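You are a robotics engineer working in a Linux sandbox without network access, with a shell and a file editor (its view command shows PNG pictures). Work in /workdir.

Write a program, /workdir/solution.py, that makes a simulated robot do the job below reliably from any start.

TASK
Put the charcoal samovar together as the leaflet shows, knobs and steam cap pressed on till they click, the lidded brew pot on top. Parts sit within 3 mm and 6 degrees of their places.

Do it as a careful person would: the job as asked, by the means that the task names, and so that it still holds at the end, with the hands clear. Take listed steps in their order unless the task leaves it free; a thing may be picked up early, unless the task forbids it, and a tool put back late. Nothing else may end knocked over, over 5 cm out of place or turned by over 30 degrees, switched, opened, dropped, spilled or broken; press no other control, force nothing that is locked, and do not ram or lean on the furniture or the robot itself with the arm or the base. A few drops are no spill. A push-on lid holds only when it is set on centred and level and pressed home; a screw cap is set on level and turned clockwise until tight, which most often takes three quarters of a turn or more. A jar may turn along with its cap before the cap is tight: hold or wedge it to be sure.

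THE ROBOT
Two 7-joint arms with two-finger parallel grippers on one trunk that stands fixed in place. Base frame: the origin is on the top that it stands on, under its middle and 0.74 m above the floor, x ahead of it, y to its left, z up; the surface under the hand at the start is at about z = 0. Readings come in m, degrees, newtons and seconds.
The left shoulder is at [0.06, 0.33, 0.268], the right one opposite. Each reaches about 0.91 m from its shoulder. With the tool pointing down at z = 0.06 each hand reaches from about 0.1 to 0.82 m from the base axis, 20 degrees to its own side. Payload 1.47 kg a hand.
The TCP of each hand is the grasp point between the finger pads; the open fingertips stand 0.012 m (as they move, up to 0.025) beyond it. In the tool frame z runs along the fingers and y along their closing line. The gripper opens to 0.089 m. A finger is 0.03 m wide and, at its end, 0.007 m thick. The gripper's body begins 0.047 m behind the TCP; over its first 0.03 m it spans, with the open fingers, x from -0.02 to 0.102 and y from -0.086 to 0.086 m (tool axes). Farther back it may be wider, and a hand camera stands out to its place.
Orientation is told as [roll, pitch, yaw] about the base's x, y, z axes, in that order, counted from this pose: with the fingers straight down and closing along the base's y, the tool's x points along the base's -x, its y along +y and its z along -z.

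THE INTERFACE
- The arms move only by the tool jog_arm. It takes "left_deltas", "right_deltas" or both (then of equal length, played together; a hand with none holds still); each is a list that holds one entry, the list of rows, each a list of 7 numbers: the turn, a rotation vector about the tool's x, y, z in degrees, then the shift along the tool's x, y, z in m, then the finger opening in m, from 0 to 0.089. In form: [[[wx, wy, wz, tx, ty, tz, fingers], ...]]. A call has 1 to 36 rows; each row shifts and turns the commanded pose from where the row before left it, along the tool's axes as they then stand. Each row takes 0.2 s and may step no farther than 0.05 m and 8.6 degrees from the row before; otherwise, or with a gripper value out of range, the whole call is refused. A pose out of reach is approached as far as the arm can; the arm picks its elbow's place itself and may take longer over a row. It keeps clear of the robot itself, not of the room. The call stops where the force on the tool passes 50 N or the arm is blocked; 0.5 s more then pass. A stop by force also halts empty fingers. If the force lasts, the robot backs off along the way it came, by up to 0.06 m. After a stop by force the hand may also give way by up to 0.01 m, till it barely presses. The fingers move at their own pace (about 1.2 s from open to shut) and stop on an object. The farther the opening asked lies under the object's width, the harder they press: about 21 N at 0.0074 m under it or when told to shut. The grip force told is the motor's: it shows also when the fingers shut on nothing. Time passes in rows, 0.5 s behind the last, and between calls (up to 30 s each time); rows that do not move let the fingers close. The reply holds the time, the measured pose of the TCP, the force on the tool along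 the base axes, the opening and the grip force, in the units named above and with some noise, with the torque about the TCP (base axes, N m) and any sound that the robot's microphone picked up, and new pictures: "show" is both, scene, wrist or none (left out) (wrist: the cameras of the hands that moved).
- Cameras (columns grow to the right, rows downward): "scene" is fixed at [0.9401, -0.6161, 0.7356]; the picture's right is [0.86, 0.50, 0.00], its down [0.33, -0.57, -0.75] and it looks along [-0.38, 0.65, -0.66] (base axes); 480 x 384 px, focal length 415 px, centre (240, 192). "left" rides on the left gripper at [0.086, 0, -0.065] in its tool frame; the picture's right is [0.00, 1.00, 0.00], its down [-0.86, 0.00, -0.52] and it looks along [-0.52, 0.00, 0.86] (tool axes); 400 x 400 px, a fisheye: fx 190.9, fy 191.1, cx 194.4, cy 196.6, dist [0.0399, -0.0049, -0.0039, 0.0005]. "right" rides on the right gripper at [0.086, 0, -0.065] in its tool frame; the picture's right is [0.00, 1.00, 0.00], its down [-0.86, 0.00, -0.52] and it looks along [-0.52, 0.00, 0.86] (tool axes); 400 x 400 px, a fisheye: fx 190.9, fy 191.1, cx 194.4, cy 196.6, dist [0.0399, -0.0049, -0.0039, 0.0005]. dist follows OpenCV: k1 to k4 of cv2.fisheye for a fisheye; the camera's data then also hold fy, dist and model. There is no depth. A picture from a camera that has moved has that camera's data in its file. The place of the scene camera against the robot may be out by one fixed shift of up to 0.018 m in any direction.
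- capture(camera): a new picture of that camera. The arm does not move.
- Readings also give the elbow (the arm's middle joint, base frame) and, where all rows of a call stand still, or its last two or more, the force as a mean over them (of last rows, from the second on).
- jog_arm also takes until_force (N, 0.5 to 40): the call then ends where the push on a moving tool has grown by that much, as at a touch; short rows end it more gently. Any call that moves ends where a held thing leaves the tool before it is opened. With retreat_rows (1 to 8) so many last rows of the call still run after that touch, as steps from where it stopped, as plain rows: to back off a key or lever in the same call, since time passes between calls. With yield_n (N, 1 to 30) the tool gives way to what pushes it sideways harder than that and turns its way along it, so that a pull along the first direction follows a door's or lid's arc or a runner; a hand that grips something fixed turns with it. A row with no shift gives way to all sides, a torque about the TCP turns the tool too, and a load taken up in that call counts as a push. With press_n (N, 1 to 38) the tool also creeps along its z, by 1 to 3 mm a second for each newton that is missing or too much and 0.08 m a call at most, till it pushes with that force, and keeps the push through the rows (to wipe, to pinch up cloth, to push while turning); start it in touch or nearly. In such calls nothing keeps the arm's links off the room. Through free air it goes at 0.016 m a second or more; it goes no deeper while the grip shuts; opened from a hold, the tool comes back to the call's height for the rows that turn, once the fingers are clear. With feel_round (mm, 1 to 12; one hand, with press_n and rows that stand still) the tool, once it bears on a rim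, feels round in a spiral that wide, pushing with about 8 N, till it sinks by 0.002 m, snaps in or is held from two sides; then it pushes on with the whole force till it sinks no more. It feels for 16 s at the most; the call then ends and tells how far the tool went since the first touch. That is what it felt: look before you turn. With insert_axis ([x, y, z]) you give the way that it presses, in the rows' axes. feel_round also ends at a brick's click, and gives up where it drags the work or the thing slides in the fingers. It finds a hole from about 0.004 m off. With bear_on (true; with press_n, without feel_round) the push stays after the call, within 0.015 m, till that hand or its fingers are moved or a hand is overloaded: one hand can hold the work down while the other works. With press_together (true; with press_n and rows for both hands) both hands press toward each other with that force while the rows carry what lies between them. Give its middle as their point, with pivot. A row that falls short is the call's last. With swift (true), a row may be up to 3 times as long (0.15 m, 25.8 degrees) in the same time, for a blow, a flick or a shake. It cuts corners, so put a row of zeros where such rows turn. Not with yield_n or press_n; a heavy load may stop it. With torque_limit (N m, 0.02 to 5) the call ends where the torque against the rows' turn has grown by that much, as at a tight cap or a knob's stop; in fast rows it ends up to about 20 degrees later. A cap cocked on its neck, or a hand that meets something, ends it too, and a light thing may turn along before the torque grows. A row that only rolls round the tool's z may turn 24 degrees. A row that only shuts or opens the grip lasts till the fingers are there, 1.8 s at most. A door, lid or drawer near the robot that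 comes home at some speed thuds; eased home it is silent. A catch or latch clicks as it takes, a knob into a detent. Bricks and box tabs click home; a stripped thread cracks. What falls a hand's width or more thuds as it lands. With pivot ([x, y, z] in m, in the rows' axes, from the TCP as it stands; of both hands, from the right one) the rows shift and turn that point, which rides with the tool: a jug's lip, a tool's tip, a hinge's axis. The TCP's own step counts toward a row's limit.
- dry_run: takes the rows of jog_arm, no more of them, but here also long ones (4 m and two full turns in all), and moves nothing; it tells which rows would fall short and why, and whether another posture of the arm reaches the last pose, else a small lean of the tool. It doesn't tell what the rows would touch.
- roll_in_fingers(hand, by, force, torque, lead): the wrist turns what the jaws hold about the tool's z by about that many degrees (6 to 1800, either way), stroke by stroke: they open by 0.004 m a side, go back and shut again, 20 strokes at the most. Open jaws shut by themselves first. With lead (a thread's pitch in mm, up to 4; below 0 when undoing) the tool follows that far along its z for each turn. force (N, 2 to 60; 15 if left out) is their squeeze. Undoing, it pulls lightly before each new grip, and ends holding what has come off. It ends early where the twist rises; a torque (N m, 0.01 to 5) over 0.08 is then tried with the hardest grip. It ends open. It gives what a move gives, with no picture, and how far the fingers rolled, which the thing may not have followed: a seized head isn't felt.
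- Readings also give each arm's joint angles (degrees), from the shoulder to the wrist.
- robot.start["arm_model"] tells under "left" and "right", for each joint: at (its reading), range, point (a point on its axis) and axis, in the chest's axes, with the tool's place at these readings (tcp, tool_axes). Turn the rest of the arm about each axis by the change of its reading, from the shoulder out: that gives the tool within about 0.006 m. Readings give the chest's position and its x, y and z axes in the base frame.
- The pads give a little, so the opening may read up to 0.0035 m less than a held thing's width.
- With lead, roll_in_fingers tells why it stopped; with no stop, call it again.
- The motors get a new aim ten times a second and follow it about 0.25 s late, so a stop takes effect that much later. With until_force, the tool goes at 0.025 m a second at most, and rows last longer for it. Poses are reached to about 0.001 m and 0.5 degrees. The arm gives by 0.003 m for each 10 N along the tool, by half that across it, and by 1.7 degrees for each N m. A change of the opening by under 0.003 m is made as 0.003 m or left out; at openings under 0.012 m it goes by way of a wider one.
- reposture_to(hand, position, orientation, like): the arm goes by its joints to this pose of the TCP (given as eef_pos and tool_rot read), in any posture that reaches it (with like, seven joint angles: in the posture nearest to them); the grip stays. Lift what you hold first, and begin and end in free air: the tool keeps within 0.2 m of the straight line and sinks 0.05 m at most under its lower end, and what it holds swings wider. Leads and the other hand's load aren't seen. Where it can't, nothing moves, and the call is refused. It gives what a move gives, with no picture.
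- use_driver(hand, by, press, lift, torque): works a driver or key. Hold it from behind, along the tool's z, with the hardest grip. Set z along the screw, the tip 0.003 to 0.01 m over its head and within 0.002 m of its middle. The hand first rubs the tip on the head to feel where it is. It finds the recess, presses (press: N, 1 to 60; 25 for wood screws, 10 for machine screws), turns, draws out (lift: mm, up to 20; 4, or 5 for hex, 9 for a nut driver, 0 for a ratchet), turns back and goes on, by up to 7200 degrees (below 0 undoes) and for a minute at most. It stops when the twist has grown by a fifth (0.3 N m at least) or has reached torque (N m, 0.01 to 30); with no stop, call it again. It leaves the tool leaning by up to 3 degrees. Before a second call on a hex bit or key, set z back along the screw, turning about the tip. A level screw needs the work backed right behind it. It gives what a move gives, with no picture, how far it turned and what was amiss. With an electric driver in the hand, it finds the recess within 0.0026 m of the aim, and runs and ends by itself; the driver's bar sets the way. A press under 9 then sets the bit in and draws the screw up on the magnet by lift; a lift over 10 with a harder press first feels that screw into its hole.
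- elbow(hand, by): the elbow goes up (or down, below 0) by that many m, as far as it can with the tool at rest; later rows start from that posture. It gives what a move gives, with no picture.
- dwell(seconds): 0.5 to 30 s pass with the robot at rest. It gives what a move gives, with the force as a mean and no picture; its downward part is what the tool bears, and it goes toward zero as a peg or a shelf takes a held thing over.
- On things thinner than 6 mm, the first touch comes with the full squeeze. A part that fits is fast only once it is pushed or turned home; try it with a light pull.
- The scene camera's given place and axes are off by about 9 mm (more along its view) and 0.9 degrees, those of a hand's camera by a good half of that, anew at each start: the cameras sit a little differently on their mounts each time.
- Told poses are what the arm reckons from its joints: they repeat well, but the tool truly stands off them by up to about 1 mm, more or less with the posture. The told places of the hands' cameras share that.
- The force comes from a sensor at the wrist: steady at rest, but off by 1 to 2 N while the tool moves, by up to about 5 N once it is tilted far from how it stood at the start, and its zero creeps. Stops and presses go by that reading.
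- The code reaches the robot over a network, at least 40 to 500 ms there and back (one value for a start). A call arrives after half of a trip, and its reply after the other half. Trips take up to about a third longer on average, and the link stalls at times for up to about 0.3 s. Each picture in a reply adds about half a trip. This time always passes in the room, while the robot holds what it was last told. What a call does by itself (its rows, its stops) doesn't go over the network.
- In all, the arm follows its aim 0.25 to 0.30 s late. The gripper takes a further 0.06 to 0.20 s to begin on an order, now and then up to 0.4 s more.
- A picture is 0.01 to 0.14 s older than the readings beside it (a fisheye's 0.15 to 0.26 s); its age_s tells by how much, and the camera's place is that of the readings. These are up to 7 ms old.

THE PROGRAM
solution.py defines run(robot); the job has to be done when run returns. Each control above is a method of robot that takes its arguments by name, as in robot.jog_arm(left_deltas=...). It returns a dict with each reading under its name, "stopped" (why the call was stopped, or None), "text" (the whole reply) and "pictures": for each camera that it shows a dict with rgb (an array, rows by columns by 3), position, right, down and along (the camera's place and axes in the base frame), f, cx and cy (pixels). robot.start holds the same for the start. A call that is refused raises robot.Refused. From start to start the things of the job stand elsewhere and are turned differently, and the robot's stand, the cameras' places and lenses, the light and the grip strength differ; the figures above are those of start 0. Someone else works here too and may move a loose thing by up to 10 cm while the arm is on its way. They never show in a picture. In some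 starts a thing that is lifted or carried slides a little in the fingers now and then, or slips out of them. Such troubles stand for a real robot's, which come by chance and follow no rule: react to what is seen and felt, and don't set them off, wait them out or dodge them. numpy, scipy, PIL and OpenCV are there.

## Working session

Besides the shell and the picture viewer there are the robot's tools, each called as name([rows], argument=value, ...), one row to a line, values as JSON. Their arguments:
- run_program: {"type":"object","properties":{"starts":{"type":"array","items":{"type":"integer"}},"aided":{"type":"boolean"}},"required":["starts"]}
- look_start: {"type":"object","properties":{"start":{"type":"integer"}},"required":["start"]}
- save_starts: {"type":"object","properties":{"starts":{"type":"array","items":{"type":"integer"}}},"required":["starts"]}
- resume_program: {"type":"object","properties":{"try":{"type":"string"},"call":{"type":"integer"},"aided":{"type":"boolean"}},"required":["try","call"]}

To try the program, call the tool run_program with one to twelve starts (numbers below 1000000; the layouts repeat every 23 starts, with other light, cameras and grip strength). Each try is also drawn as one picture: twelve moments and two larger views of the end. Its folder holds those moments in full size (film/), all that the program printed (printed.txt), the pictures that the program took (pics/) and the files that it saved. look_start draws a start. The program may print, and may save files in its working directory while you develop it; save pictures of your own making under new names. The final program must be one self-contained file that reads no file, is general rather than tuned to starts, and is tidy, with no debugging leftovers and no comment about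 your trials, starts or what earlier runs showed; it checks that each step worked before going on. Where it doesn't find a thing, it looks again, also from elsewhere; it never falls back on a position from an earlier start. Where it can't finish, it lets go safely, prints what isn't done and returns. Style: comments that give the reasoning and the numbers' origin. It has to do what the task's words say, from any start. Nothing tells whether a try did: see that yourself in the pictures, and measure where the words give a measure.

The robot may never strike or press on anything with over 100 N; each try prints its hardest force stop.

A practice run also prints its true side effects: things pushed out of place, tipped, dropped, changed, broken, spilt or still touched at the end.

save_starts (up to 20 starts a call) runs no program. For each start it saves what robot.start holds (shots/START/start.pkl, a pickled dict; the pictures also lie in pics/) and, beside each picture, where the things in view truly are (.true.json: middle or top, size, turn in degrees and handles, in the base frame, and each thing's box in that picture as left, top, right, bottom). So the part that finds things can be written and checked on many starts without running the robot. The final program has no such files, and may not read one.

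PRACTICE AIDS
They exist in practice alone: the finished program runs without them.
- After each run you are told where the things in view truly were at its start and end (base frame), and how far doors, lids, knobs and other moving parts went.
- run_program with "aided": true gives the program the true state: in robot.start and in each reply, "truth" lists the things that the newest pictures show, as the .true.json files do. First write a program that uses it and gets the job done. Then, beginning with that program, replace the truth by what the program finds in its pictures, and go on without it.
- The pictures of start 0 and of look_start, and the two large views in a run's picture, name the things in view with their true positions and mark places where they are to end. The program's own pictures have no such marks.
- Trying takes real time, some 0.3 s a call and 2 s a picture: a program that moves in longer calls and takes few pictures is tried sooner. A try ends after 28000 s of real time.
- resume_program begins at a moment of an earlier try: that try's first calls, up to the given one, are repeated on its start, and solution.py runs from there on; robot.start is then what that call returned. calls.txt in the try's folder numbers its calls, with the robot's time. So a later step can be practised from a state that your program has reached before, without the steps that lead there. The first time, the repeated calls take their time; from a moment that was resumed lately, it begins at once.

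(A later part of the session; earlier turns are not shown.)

```bash
cd /workdir; cat src/55_scene.py; cat src/20_hand.py
```

```text
# ---------------------------------------------------------------- what is known of the table

class Scene:
    """The things as they are believed to lie. Parts are loose, placed on the samovar, or in a hand and in no list."""

    def __init__(self):
        self.samovar = self.leaflet = self.fixtures = None
        self.boards, self.loose, self.placed = [], [], []
        self.whole = SAMOVAR
        self.mishaps = []  # the tool poses of grasps that failed

    def things(self, *but):
        known = [self.samovar, self.leaflet, self.fixtures, *self.boards, *self.loose, *self.placed]
        return [thing for thing in known if thing and thing not in but]

    @property
    def assembly(self):
        """The samovar and what is on it, as one thing."""
        return Thing(self.whole, self.samovar.pose)

    @property
    def top(self):
        return self.whole.high[2]

    def set_placed(self, parts):
        self.placed = parts
        pieces = [piece.moved(self.samovar.pose.inv @ part.pose) for part in parts for piece in part.kind.shape.pieces]
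        self.whole = Kind(SAMOVAR.name, SAMOVAR.shape.pieces + pieces, 2, period=360)

    def move_samovar(self, pose):
        for part in self.placed:
            part.pose = pose @ self.samovar.pose.inv @ part.pose
        self.samovar.pose = pose

    def ground(self, points):
        """The height of the table or board under points."""
        height = np.zeros(points.shape[:-1])
        for board in self.boards:
            local = abs(board.pose.inv(points))
            height[(local[..., 0] < BOARD_HALF[0] * MM) & (local[..., 1] < BOARD_HALF[1] * MM)] = BOARD_TOP * MM
        return height

    def floor(self, points):
        """How low a hand may go. Before the things are found, it stays over the samovar's 0.15 m and, near the
        robot, over the leaflet's 0.265 m. Later it keeps over the tea glasses that stand beyond the left board."""
        if not self.boards:
            return np.where(points[..., 0] < FIELD[0, 0] + 0.02, 0.275, 0.155)
        beyond = points[..., 1] > max(board.pose.p[1] for board in self.boards) + 0.26
        return np.where(beyond, 0.11, self.ground(points))

    def space(self, *but):
        return Space(self.things(*but), self.floor)


AROUND = [heading(azimuth) for azimuth in range(0, 360, 15)]
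Way = namedtuple('Way', 'poses joints')  # joints: the angles at the last pose


class Space:
    """The room that some things and the floor leave for a hand and its arm."""

    EASY = 0.008  # more room than this round the hand is no gain

    def __init__(self, things, floor):
        self.floor, self.strains = floor, {}
        self.points = np.asfortranarray(np.vstack([np.zeros((0, 3))] + [thing.cloud for thing in things]))
        # The leaflet is found to within a centimetre or so, and a touch high up could tip it. A touch of its foot,
        # against which a part may lie, does no harm: it counts as a gap of 1.5 mm, which is dear but allowed.
        leaflet = np.concatenate([[]] + [np.full(len(thing.cloud), thing.kind is LEAFLET) for thing in things])
        self.slack = leaflet * np.where(self.points[:, 2] > 0.025, np.minimum(self.points[:, 2] / 12, 0.015), -0.0015)
        # What the arm's links could meet: a sample of all that is tall, and all of the leaflet's top edge.
        self.tall = np.union1d(np.flatnonzero(self.points[:, 2] > 0.08)[::5], np.flatnonzero(self.points[:, 2] > 0.26))

    def height(self, tool, hand, behind=1):
        """Of the hand's lowest corner over the floor; only corners behind that tool z count."""
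        corners = tool(hand.corners[hand.corners[:, 2] < behind])
        return (corners[:, 2] - self.floor(corners)).min()

    def room(self, tool, hand, shifts=((0, 0, 0),), most=EASY):
        """The narrowest gap between the things and the hand at that pose, shifted in these ways."""
        shifts = np.array(shifts) @ tool.R
        local = tool.R.T @ (self.points.T - tool.p[:, None])

        def within(points, slack, low, high):
            outside = np.maximum(low[:, None] - points, points - high[:, None])
            return np.flatnonzero(np.maximum(np.maximum(*outside[:2]), outside[2]) < most + slack)

        near = within(local, self.slack, hand.low + shifts.min(0), hand.high + shifts.max(0))
        local, slack = local[:, near], self.slack[near]
        for shift in shifts:
            if most > 0:
                near = within(local, slack, hand.low + shift, hand.high + shift)
                most = (hand.distance(local[:, near].T - shift) - slack[near]).min(initial=most)
        return most

    def link_room(self, chain, joints):
        """The narrowest gaps between the things and the arm's links, which are 55 mm in radius, and between them and
        the shoulder. That is a drum which reaches 14 cm inward, and swings against the leaflet's top corner as the arm
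        turns outward. The first 15 cm of the upper arm bulge inward too; they come down that far only with the second
        joint beyond 52 degrees. These sizes were measured on the arm, with the leaflet's edge as the gauge."""
        tall, slack = self.points[self.tall], self.slack[self.tall]
        _, points, axes = chain.forward(joints)

        def gap(a, b, radius):
            off = tall - a
            off -= np.clip(off @ (b - a) / ((b - a) @ (b - a)), 0, 1)[:, None] * (b - a)
            return (np.linalg.norm(off, axis=1) - slack - radius).min(initial=1)

        inward = -np.sign(axes[1, 1]) * chain.side * axes[1]
        root, along = points[0] + 0.035 * inward, (tall - points[0]) @ inward
        bulge = max(gap(root, root + 0.15 * unit(points[2] - points[0]), 0.075), (52 - joints[1]) * 0.003)
        drum = np.maximum(np.linalg.norm(tall - points[0] - along[:, None] * inward, axis=1) - 0.056, along - 0.14)
        return min(bulge, *(gap(a, b, 0.055) for a, b in pairwise(points[[0, 2, 3, 4, 6]]))), drum.min(initial=1)

    def strain(self, arm, tool):
        """0 for an easy posture, growing towards the limits, inf beyond them. The limits keep off the stretched
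        elbow, the straight wrist (where the arm flips), the ends of the joints' ranges, the things and the parked
        hand. A hand that leans sideways needs some of the last joint's range to rise. The shoulder can do no more
        than nudge the leaflet, so that is dear but no limit. Like poses share one answer."""
        key = arm.name, *np.round(tool.p / 0.01), *np.round(tool.R.ravel() / 0.03)
        if key not in self.strains:
            self.strains[key] = np.inf
            if (q := arm.chain.solve(tool)) is not None:
                links, shoulder = self.link_room(arm.chain, q)
                margins = np.array([q[3] - 30, 172 - q[3], q[5] - 14, 150 - q[5], 110 - abs(q[4]), links / MM,
                                    168 - abs(q[6]) - abs(q[4]) / 2, 220 + arm.chain.side * tool.p[1] / MM])
                if margins.min() >= 0:
                    nudge = 1.5 * max(1 - shoulder / 0.012, 0) ** 2
                    self.strains[key] = (np.maximum(1 - margins / 25, 0) ** 2).sum() + nudge
        return self.strains[key]

    def access(self, tool, width, rise, clearances):
        """The cost of the narrow places for a hand that carries a part straight up or down by rise, and that
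        comes or goes along its fingers, opened by one of the clearances; and the best opening.
        The camera and the gripper's body, less well measured than the fingers, keep 6 mm off the floor."""
        best = np.inf, None
        if self.height(tool, hand_at(width), behind=-0.04) < 0.006:
            return best
        carrying = self.room(tool, hand_at(width), np.arange(0, rise + MM, 0.0125)[:, None] * Z)
        for k, clearance in enumerate(clearances):
            opening = min(width + clearance, WIDE)
            room = self.room(tool, hand_at(opening), np.linspace(0, -HOVER, 4)[:, None] * tool.axis, carrying)
            # Under 3 mm, the errors of sight and a slight slide in the fingers begin to add up to a touch.
            cost = (1 - room / self.EASY) ** 2 + 2 * max(1 - room / 0.003, 0) + 0.3 * k
            if room > 0.001 and cost < best[0]:
                best = cost, opening
            if room == carrying:
                break
        return best

    def way_up(self, arm, pose, hand, height):
        """How the hand can rise from that pose to that height, or None. Where the arm can't reach so high, the hand
        is drawn back as it rises. From under the samovar's belly and fittings it may have to step out first."""
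        low, needed = arm.chain.solve(pose), self.room(pose, hand, most=0.002) - MM
        inward, back = unit(at_height(arm.chain.shoulder - pose.p, 0)), -at_height(pose.axis, 0)
        rise = Z * max(height - pose.p[2], 0)
        retreats = [0 * Z, 0.03 * inward, 0.06 * back, 0.06 * inward, 0.12 * back, 0.1 * inward]
        ways = [[rise + retreat] for retreat in retreats + [0.06 * way for way in AROUND[::3]]]
        if pose.p[2] < 0.12:
            ways += [[length * way, length * way + rise] for length in (0.025, 0.05, 0.1, 0.15) for way in AROUND[::2]]

        def free(start, end):
            shifts = np.linspace(start, end, int(np.linalg.norm(end - start) / 0.008) + 2)[1:]
            return self.room(pose, hand, shifts, 0.002) >= needed

        for shifts in ways:
            poses = [pose.shifted(shift) for shift in shifts]
            q = arm.chain.solve(poses[-1])
            if (q is not None and q[3] > 22 and q[5] > 8 and abs(q[6]) < 172
                    and (low is None or abs(q[6] - low[6]) < 90)
                    and all(self.height(out, hand) > 0.003 and self.strain(arm, out) < np.inf for out in poses[:-1])
                    and all(free(*leg) for leg in pairwise([0 * Z] + shifts))):
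                return Way(poses, q)
        return None
# ---------------------------------------------------------------- the hand

WIDE = 0.089
LENS = Pose([0.086, 0, -0.065], turn(Y * -31.2) @ turn(Z * 90))  # the hand camera in the tool frame, as told


def tip_of(width):
    """How far the fingertips stand beyond the TCP; measured by touching the table at these openings."""
    return np.interp(width / MM, [0, 20, 30, 50, 70, 89], [24.2, 25, 24.8, 22.9, 18.8, 12.3]) * MM


def bar(start, end, half_thickness, half_depth, across):
    """A box (centre, axes, half sizes) that runs from start to end and is half_depth deep along across."""
    start, end = np.array(start, float), np.array(end, float)
    along = unit(end - start)
    return ((start + end) / 2, np.column_stack([along, across, np.cross(along, across)]),
            (np.linalg.norm(end - start) / 2, half_depth, half_thickness))


class Hand:
    """The gripper, its camera and the wrist as boxes in the tool frame.
    The sizes (mm) were read off pictures that one hand took of the other. A load adds the box round it."""

    def __init__(self, width, load=None):
        gap, tip, swung = width / MM / 2, tip_of(width) / MM, (width / MM - 20) / 69
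        knuckle = (55 + 24 * swung, -43 - 25 * swung)
        boxes = [bar((0, s * (gap + 3.7), tip), (0, s * (gap + 3.7), tip - 42), 3.7, 15.3, X) for s in (-1, 1)]
        for s in (-1, 1):
            root = (0, s * (gap + 10), tip - 44)
            boxes += [bar((0, s * (gap + 10), tip - 8), (0, s * (gap + 10), tip - 48), 5, 9, X),
                      bar(root, (0, s * (knuckle[0] + 4), knuckle[1] - 2), 9, 8, X),
                      bar((0, s * knuckle[0], knuckle[1] + 6), (0, s * 45, -88), 9, 7, X),
                      bar(root, (0, s * 19, -70), 8, 14, X)]
        boxes += [bar((2, 0, -46), (2, 0, -90), 52, 27, X), bar((0, 0, -90), (0, 0, -155), 49, 36, X),
                  bar((-45, 0, -79), (-45, 0, -121), 17, 14, X), bar((85, 0, -67), (101, 0, -95), 16, 16, Y),
                  bar((34, 0, -123), (88, 0, -87), 7, 8, Y), bar((0, 8, -155), (0, 8, -180), 47, 39, X),
                  bar((0, 0, -180), (0, 0, -290), 42, 42, X)]
        if load:
            low, high = load.kind.low, load.kind.high
            boxes.append((load.pose((low + high) / 2) / MM, load.pose.R, (high - low) / 2 / MM))
        self.centres, self.axes, self.halves = (np.array(column, float) for column in zip(*boxes))
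        self.centres *= MM
        self.halves *= MM
        self.stacked = self.axes.transpose(1, 0, 2).reshape(3, -1)
        self.offsets = np.einsum('bi,bij->bj', self.centres, self.axes)
        arms = np.array(list(product((-1, 1), repeat=3))) * self.halves[:, None]
        self.corners = (self.centres[:, None] + np.einsum('bij,bkj->bki', self.axes, arms)).reshape(-1, 3)
        self.low, self.high = self.corners.min(0), self.corners.max(0)

    def distance(self, points):
        """From each point to the nearest box."""
        local = self.stacked.T @ points.T - self.offsets.reshape(-1, 1)
        outside = np.maximum(np.abs(local) - self.halves.reshape(-1, 1), 0) ** 2
        return np.sqrt((outside[::3] + outside[1::3] + outside[2::3]).min(0))

    def cast(self, eye, rays, grow=0.0007):
        """Distance along each ray to the hand; the camera's own housing is left out for an eye at the lens."""
        start = (eye @ self.stacked).reshape(-1, 3) - self.offsets
        slow = 1 / ((rays @ self.stacked).reshape(-1, *self.halves.shape) + 1e-15)
        middle, half = -start * slow, (self.halves + grow) * np.abs(slow)
        enter, leave = (middle - half).max(2), (middle + half).min(2)
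        return np.where((enter < leave) & (enter > 0.025), enter, np.inf).min(1)


hand_at = cache(Hand)
```

```bash
cd /workdir; cat src/60_plan.py
```

```text
# ---------------------------------------------------------------- planning grasps and views
# Costs are in one measure: 1 is about as bad as a joint at its limit or a gap that has all but closed.

HOVER = 0.045  # the open hand stops this far back from a grasp to look
LIFT = 0.025   # a part goes straight up by this much first, which takes the key out of its holder
MOST_LEAN = 62  # at more the gripper's side meets the table

# Where a part can be pinched: the height on its axis and the width there, how far the fingertips should reach past
# that point (all mm), the directions of the closing line, and a cost. Holds by the ends are for tight places.
HOLDS = {GRIP: [(0, 18, 7, AROUND, 0), (0, 55, 7, (Z, -Z), 1.5)],
         KEY: [(38.2, 5.8, 10, (Y, -Y), 0), (38.2, 31.8, 7, (X, -X), 0.5), (38.2, 31.8, 4.5, (X, -X), 0.7),
               (18.75, 18, 6, AROUND, 1)],
         FLUE: [(107, 32, 12, AROUND, 0.2), (13, 32, 12, AROUND, 0.2), (60, 32, 12, AROUND, 0)],
         LID: [(26, 43.2, 6.5, AROUND, 0)],
         CAP: [(11, 16.8, 6, AROUND, 0), (4, 16.8, 6, AROUND, 0.2), (8.85, 17.7, 6, (Z, -Z), 1)],
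         KNOB: [(16.6, 19.6, 7.5, AROUND, 0), (4, 17.2, 5, AROUND, 0.5), (10.4, 20.8, 6, (Z, -Z), 1)],
         CROWN: [(28.6, 58, 8.6, AROUND, 0), (3, 43.8, 5, AROUND, 0.5), (17, 34, 12, (Z, -Z), 1)],
         POT: [(32, 58, 12, AROUND, 0), (26, 52, 12, (Z, -Z), 1)],
         POT_LID: [(20, 13.6, 5.5, AROUND, 0), (8, 40, 6, AROUND, 0.5)]}

Grasp = namedtuple('Grasp', 'pose width cost')  # pose: of the tool, in the part's frame
Placing = namedtuple('Placing', 'cost pose opening')  # pose: of the part
Plan = namedtuple('Plan', 'cost arm grasp opening placing')


@cache
def grasps_of(kind):
    """The holds with the hand pitched about the closing line, and with the part in the middle of the pads or near
    a corner of them, which lets a leaning hand come closer to the ground."""
    grasps = []
    for height, width, depth, lines, cost in HOLDS[kind]:
        frames = [Pose(Z * height * MM, swing(Y, line)) for line in lines]
        for pitch, side, past in product(range(0, 360, 10), (0, 5, -5, 9.5, -9.5, 12, -12), {depth, min(depth - 2, 5)}):
            R = turn(Y * pitch) @ DOWN
            tool = Pose(-R @ (side * MM, 0, tip_of(width * MM) - past * MM), R)
            grasps += [Grasp(frame @ tool, width * MM, cost + (side / 15) ** 2 + 0.05 * (depth - past))
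                       for frame in frames]
    return grasps


def symmetries(kind, period=None):
    """The turns of a part about its middle that change nothing."""
    return [Pose().nudged(np.r_[0, 0, 0, flip, 0, 0], kind.middle) @ Pose(R=turn(Z * spin))
            for flip in (0, 180)[:1 + kind.reversible] for spin in range(0, 360, period or kind.period or 15)]


def lean_cost(downward, easy=MOST_LEAN):
    lean = np.degrees(np.arccos(np.clip(downward, -1, 1)))
    return np.where(lean <= MOST_LEAN, (lean / easy) ** 2, np.inf)


class Destination:
    """Where a part may be put: in any of the attitudes at any of the level sites, each a pose with a cost.
    by_ends tells whether it may be held by its ends for that."""

    def __init__(self, space, attitudes, sites, easy_lean, rise, by_ends=True):
        self.space, self.easy_lean, self.rise, self.by_ends, self.known = space, easy_lean, rise, by_ends, {}
        self.attitudes, self.sites = attitudes, sorted(sites, key=lambda site: site[0])
        self.costs = np.array([cost for cost, _ in attitudes])
        self.ups = np.array([pose.R[2] for _, pose in attitudes])

    def priors(self, axes):
        """The cost of each attitude for a tool that points along these axes of the part."""
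        return lean_cost(-axes @ self.ups.T, self.easy_lean) + self.costs

    def visit(self, arm, tool, width):
        """The cost of setting down with the tool at that pose, and the opening to let go with."""
        key = arm.name, width, *np.round(tool.p, 4), *np.round(tool.R.ravel(), 2)
            # Where a corner of the pads meets the ground first, the part may fall the last few millimetres.
            fall = max(MM - self.space.height(tool, hand_at(width)), 0)
            cost, opening = fall / 0.004 if fall < 0.006 else np.inf, None
            tool = tool.shifted(Z * fall)
            for pose in (tool, tool.shifted(Z * self.rise)):
                if cost < np.inf:
                    cost += self.space.strain(arm, pose) / 2
            if cost < np.inf:
                narrowness, opening = self.space.access(tool, width, self.rise, (0.012, 0.007))
                cost += narrowness
            self.known[key] = cost, opening

    def best(self, arm, grasp, limit=np.inf, now=None):
        """The best placing under the limit for a part in that grasp, or None; near the tool's pose now, if given."""
        priors, best = self.priors(grasp.pose.axis), None
        for k in np.argsort(priors):
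            for site_cost, site in self.sites:
                pose = site @ self.attitudes[k][1]
                cost, tool = priors[k] + site_cost, pose @ grasp.pose
                if cost >= limit - 0.05:
                    break
                if now:
                    cost += np.linalg.norm(turn_of(now.R.T @ tool.R)) / 40 + span(now.p, tool.p) / 0.05
                if cost < limit:
                    more, opening = self.visit(arm, tool, grasp.width)
                    if cost + more < limit:
                        best, limit = Placing(cost + more, pose, opening), cost + more
        return best


def onto(scene, part, seat):
    """A part's seat as a destination. The part comes in from above all that is built, and the hand stays near
    upright. The key alone, which hardly stands by itself, may be brought straight from lying with a leaning hand.
    Fingers on a part's ends would land on the seat: even a grip is only 2 mm longer than its forks at each end."""
    kind = part.kind
    rise = scene.top + 0.02 - Thing(kind, seat).cloud[:, 2].min()
    return Destination(scene.space(part), [(0, Pose(R=seat.R) @ s) for s in symmetries(kind)], [(0, Pose(seat.p))],
                       MOST_LEAN if kind is KEY else 32, rise, by_ends=False)


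def aside(scene, part, arms, tilts, bound_for):
    """A free spot on a board as a destination, for the part tilted in one of these ways (cost, degrees). The spot is
    within easy reach of the arm that is nearest now, and of the other if only that can go on to where it is bound."""
    kind = part.kind
    attitudes = []
    for (cost, tilt), spin in product(tilts, symmetries(kind, 15)):
        pose = Pose(R=turn(X * tilt)) @ spin
        # A lying pot is rolled by 30 degrees, till spout or handle touch down; level, they are in the fingers' way.
        if kind is not POT or tilt < 45 or 0.4 < abs(pose.R[2, 0]) < 0.6:
            attitudes.append((cost, pose.shifted(-at_height(pose(kind.middle), pose(kind.cloud)[:, 2].min()))))
    half = np.array(BOARD_HALF) * MM - kind.high[1] - 0.025
    spots = np.vstack([board.pose(at_height(lattice(-half, half, 0.015).reshape(-1, 2), BOARD_TOP * MM))
                       for board in scene.boards])
    taken = np.vstack([thing.cloud for thing in scene.things(*scene.boards)])
    room = KDTree(taken[:, :2]).query(spots[:, :2])[0] - span(attitudes[-1][1](kind.cloud), 0).max()
    costs = np.where(room > 0.008, np.maximum(1 - room / 0.06, 0) ** 2, np.inf) + span(spots, part.middle)
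    arm = min(arms, key=lambda arm: span(arm.chain.shoulder, part.middle))
    for carrier in [arm] if span(arm.chain.shoulder, bound_for) < 0.68 else arms:
        costs += np.maximum(span(spots, carrier.chain.shoulder) - 0.56, 0) / 0.05
    space, sites = scene.space(part), []
    # A site is turned so that a hand can lean over it from the side to which the part's top is tilted.
    leaning = Pose(0.035 * Z, turn(X * 45) @ turn(Z * 90) @ DOWN)
    while len(sites) < 48 and costs.min() < np.inf:
        spot, cost = spots[costs.argmin()], costs.min()
        costs[span(spots, spot) < 0.05] = np.inf
        for yaw in (0, 30, 150, 180, 210, 330):
            site = Pose(spot, turn(Z * (bearing(spot - arm.chain.shoulder) + yaw)))
            ease = min(space.strain(arm, tool) + 2 - space.room(tool, hand_at(0.04), most=0.02) / 0.01
                       for tool in (site @ leaning, site @ leaning @ Pose(R=turn(Z * 180))))
            sites.append((cost + min(ease, 1.5), site))
    return Destination(space, attitudes, sites, MOST_LEAN, LIFT)


def resting_places(scene, arms, part, bound_for):
    """Where a part can be put to be taken anew, and whether that rights it: on its foot, or else on its side,
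    tilted as it is seen to lie. A squat part may be let go over its foot at up to 0.6 of the tilt that topples it."""
    kind = part.kind
    if kind is not GRIP:
        topple = bearing((kind.middle[2], kind.cloud[kind.cloud[:, 2] < 0.2 * MM, 0].max()))
        tilts = [(1.5, 0)] if kind is KEY else [(0, 0), (0.5, 0.4 * topple), (1.5, 0.6 * topple)]
        yield aside(scene, part, arms, tilts, bound_for), part.tipped
    if part.tipped or kind is KEY:
        lying = {KEY: 100, CAP: 97, POT: 90}.get(kind, 90 if kind.reversible else 85)
        yield aside(scene, part, arms, [(0, lying)] + [(0.5, 120)] * (kind in (KNOB, CAP)), bound_for), False


def trapped(scene, space, arm, tool, hand):
    """Whether a hand at that pose beside the samovar has no way up to where it can pass over it."""
    return (span(tool.p, scene.samovar.pose.p) < 0.22
            and not space.way_up(arm, tool, hand, tool.p[2] + scene.top + 0.02 - tool(hand.corners)[:, 2].min()))


def plan_move(scene, arms, part, destination, limit=np.inf):
    """The best arm, grasp and placing to bring the part to the destination at a cost under the limit, or None."""
    space, own = scene.space(part), Space([part], scene.floor)
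    grasps = [grasp for grasp in grasps_of(part.kind) if destination.by_ends or abs(grasp.pose.R[2, 1]) < 0.5]
    axes = np.array([grasp.pose.axis for grasp in grasps])
    # A part that is held far to one side of its middle would swing down in the fingers.
    levers = span(part.pose([grasp.pose(Z * tip_of(grasp.width)) for grasp in grasps]), part.middle)
    picking = (np.array([grasp.cost for grasp in grasps]) + lean_cost(-axes @ part.pose.R[2])
               + (np.maximum(levers - 0.02, 0) / 0.02) ** 2)
    priors = picking + destination.priors(axes).min(1) + (destination.sites or [(np.inf,)])[0][0]
    best = Plan(limit, *[None] * 4)
    for k in np.argsort(priors):
        if priors[k] >= best.cost - 0.15:
            break
        grasp = grasps[k]
        tool = part.pose @ grasp.pose
        if space.height(tool, hand_at(grasp.width)) < 0.0007 or own.room(tool, hand_at(grasp.width + 0.0015)) <= 0:
            continue
        # Each failure of a like grasp counts against this one, so that a new try goes another way.
        picking[k] += sum(np.linalg.norm(bad.p - tool.p) < 0.008 and angle(bad.axis, tool.axis) < 15
                          and abs(bad.R[:, 1] @ tool.R[:, 1]) > 0.9 for bad in scene.mishaps)
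        narrowness = None
        for arm in arms:
            strain = sum(space.strain(arm, pose) for pose in (tool, tool.shifted(-HOVER * tool.axis))) / 2
            if priors[k] + strain >= best.cost:
                continue
            if narrowness is None:
                narrowness, opening = space.access(tool, grasp.width, 2 * LIFT, (0.02, 0.011, 0.006))
                if opening and own.room(tool, hand_at(opening), np.linspace(0, -HOVER, 6)[:, None] * tool.axis) < MM:
                    narrowness = np.inf
            cost = picking[k] + strain + narrowness
            if cost < best.cost and (placing := destination.best(arm, grasp, best.cost - cost)):
                loaded = Hand(grasp.width, Thing(part.kind, grasp.pose.inv))
                if not (trapped(scene, space, arm, tool.shifted(Z * LIFT), loaded)
                        or trapped(scene, space, arm, tool.shifted(-HOVER * tool.axis), hand_at(opening))):
                    best = Plan(cost + placing.cost, arm, grasp, opening, placing)
    return best if best.arm else None


def plan_shove(scene, arms, part):
    """For a part that cannot be grasped where it lies: the arm, the tool pose beside it, and the stroke with which
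    the shut fingertips push it to a place with more room and in easier reach, away from the table's far edge.
    Their flat sides push straightest; slanted or off the part's middle, they get farther under the samovar."""
    space, own, hand = scene.space(part), Space([part], scene.floor), hand_at(0)
    things, footprints = KDTree(space.points), KDTree(space.points[:, :2])
    start = at_height(part.middle, scene.ground(part.cloud).max() + 0.002)  # the fingertips keep 2 mm over the ground

    def plight(spot):
        """Bad places: beside other things, far out, and before the leaflet, which leaves the forearm no room."""
        reach = min(span(spot, arm.chain.shoulder) for arm in arms)
        return (max(0.08 - footprints.query(spot[:2])[0], 0) / 0.02 + max(reach - 0.56, 0) / 0.05
                + max(0.24 - span(spot, scene.leaflet.middle), 0) / 0.025)

    tightest, strokes = min(things.query(part.cloud)[0].min(), 0.003) - MM, []
    for way, length in product(AROUND, (0.025, 0.045, 0.07, 0.1)):
        path, end = np.linspace(0, length, 12)[:, None] * way, part.middle + length * way
        if (FIELD[0, 0] + 0.05 < end[0] < min(max(part.middle[0] + 0.01, 0.64), FAR_EDGE - 0.03)
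                and things.query(part.cloud + path[:, None])[0].min() >= tightest):
            # A little chance makes each shove another, so that a part which only lies the wrong way gets rolled.
            cost = plight(end) + 3 * (plight(end) > plight(start)) + length / 0.2 + 0.5 * np.random.rand()
            strokes.append((cost, way, length))
    options = []
    for spin, pitch, roll in product(range(0, 360, 15), range(-60, 61, 15), (0, -20, 20, -40, 40)):
        R = turn(Z * spin) @ turn(X * roll) @ turn(Y * pitch) @ DOWN
        corners = hand.corners @ R.T
        tool = Pose(start - corners[corners[:, 2] < corners[:, 2].min() + MM].mean(0), R)
        if (lean := lean_cost(-R[2, 2])) < np.inf and space.height(tool, hand, behind=-0.04) > 0.006:
            for (cost, way, length), off in product(strokes, (0, -0.005, 0.005)):
                slant = abs((spin - bearing(way) + 45) % 90 - 45)
                options.append((cost + lean + abs(roll) / 40 + slant / 30 + abs(off) / 0.005, tool, way, length, off))
    for _, tool, way, length, off in sorted(options, key=lambda option: option[0]):
        able = [arm for arm in arms if space.strain(arm, tool) < 2.5]
        # The lowest edge of the fingertips begins 15 mm behind the part.
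        behind = 0.015 + ((part.middle - part.cloud) @ way).max()
        tool, stroke = tool.shifted(off * np.cross(Z, way) - behind * way), (length + 0.012) * way
        if not able or space.room(tool, hand, [0 * X, stroke / 2, stroke], 0.003) < 0.003:
            continue
        coming = np.linspace(0, -HOVER, 5)[:, None] * tool.axis
        shifts = np.vstack([coming, np.linspace(0, 1, 12)[:, None] * stroke, stroke + coming])
        if (space.height(tool, hand) > 0 and own.room(tool, hand, coming) > 0.002
                and space.room(tool, hand, shifts) > 0.003):
            for arm in sorted(able, key=lambda arm: span(arm.chain.shoulder, part.middle)):
                ends = tool.shifted(coming[-1]), tool.shifted(shifts[-1])
                if (all(space.strain(arm, pose) < 2.5 for pose in (tool, tool.shifted(stroke), *ends))
                        and not any(trapped(scene, space, arm, pose, hand) for pose in ends)):
                    return arm, tool, stroke
    raise Trouble(f'no hand can get at the {part.kind.name}')


def plan_press(scene, arms, part):
    """The arm and the tool pose with which the shut fingertips rest on top of a part.
    A hand that has to lean touches with the outer edge of one tip, 7 mm from the middle."""
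    destination, options = onto(scene, part, part.pose), []
    for arm, lean in product(arms, range(-30, 31, 10)):
        R = turn(X * lean) @ DOWN
        contact = (0, -0.007 * np.sign(lean), tip_of(0))
        grasp = Grasp(Pose(Z * part.kind.high[2] - R @ contact, R), 0, 0)
        if placing := destination.best(arm, grasp):
            options.append((placing.cost + 0.3 * arm.parked, arm, placing.pose @ grasp.pose))
    if not options:
        raise Trouble(f'no hand can get at the {part.kind.name} to press it')
    return min(options, key=lambda option: option[0])[1:]


def viewpoints(scene, arm, target, distance, count, elevations, subject=None):
    """Up to count tool poses from which the camera sees the target from different sides, in an order that turns
    the wrist one way. subject is the thing that is looked at."""
    space, hiders = scene.space(), scene.things(subject)
    outward = np.cross(unit(at_height(target - arm.chain.shoulder, 0)), Z)
    options = []
    for yaw, elevation, farther, lean in product(range(0, 360, 20), elevations, (1, 1.3, 1.7), (0, 15, 30)):
        direction = turn(Z * yaw) @ turn(Y * elevation) @ -X
        R = turn(outward * lean) @ turn(Z * yaw) @ DOWN
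        if angle(R @ LENS.axis, -direction) < 35:
            cost = 2 * (farther - 1) + lean / 40 + abs(elevation - elevations[0]) / 40
            options.append((cost, direction, Pose(target + farther * distance * direction - R @ LENS.p, R)))

    @cache
    def cost_of(k):
        cost, direction, tool = options[k]
        eye, hand = tool(LENS.p), hand_at(WIDE)
        if (space.height(tool, hand) < 0.015 or space.strain(arm, tool) == np.inf
                or space.room(tool, hand, most=0.015) < 0.015
                or hand.cast(LENS.p, -direction[None] @ tool.R, 0.005)[0] < np.inf):
            return np.inf
        rays = unit(target + 0.008 * SIGHTS[::20] - eye)
        hidden = np.min([np.full(len(rays), 9)] + [thing.cast(eye, rays)[0] for thing in hiders], 0)
        return cost + space.strain(arm, tool) + 3 * np.mean(hidden < np.linalg.norm(target - eye) - 0.02)

    chosen = []
    spacing = min(55, 170 / count)
    for _ in range(count):
        crowding = [sum(4 * max(1 - angle(direction, options[j][1]) / spacing, 0) ** 2 for j in chosen)
                    for _, direction, _ in options]
        best, least = None, 5
        for k in sorted(range(len(options)), key=lambda k: options[k][0] + crowding[k]):
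            if options[k][0] + crowding[k] < least - 0.05 and cost_of(k) + crowding[k] < least:
                best, least = k, cost_of(k) + crowding[k]
        chosen += [] if best is None else [best]
    poses = sorted((options[k][2] for k in set(chosen)), key=lambda tool: arm.chain.solve(tool)[6])
    return poses if arm.read('joint angles')[6] < 0 else poses[::-1]


def plan_route(scene, arm, goal, opening):
    """The lowest way to the goal: the poses by which the hand rises, those by which it comes down, and the joint
    angles at the first of these, to which it swings. Since anything may have been moved by 10 cm, it passes over the
    height of the tallest loose part, and over the samovar's within that much of it."""
    chain, space = arm.chain, scene.space()
    tallest = max([0.065] + [top for part in scene.loose if (top := part.cloud[:, 2].max()) < 0.14])
    leaving, hand = Hand(arm.width, arm.load), Hand(arm.width if arm.load else opening, arm.load)

    def clear(q):
        tool = chain.forward(q)[0]
        corners = tool(hand.corners)
        if scene.samovar:
            near = span(corners, scene.samovar.pose.p) < 0.2
            if (corners[:, 2] < np.where(near, scene.top, tallest) + 0.015).any():
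                return False
        return (space.height(tool, hand) > 0.015 and space.room(tool, hand, most=0.02) == 0.02
                and space.link_room(chain, q)[0] > 0)

    for height in np.arange(min(arm.pose.p[2], goal.p[2]), 0.45, 0.025):
        up = space.way_up(arm, arm.pose, leaving, height)
        if down := up and space.way_up(arm, goal, hand, height):
            turns = abs(down.joints - up.joints)
            if all(map(clear, np.linspace(up.joints, down.joints, int(turns[:6].max() / 2 + turns[6] / 15) + 2))):
                return up.poses, down.poses[::-1] + [goal], down.joints
    raise NoWay(f'the {arm.name} arm finds no free way')
```

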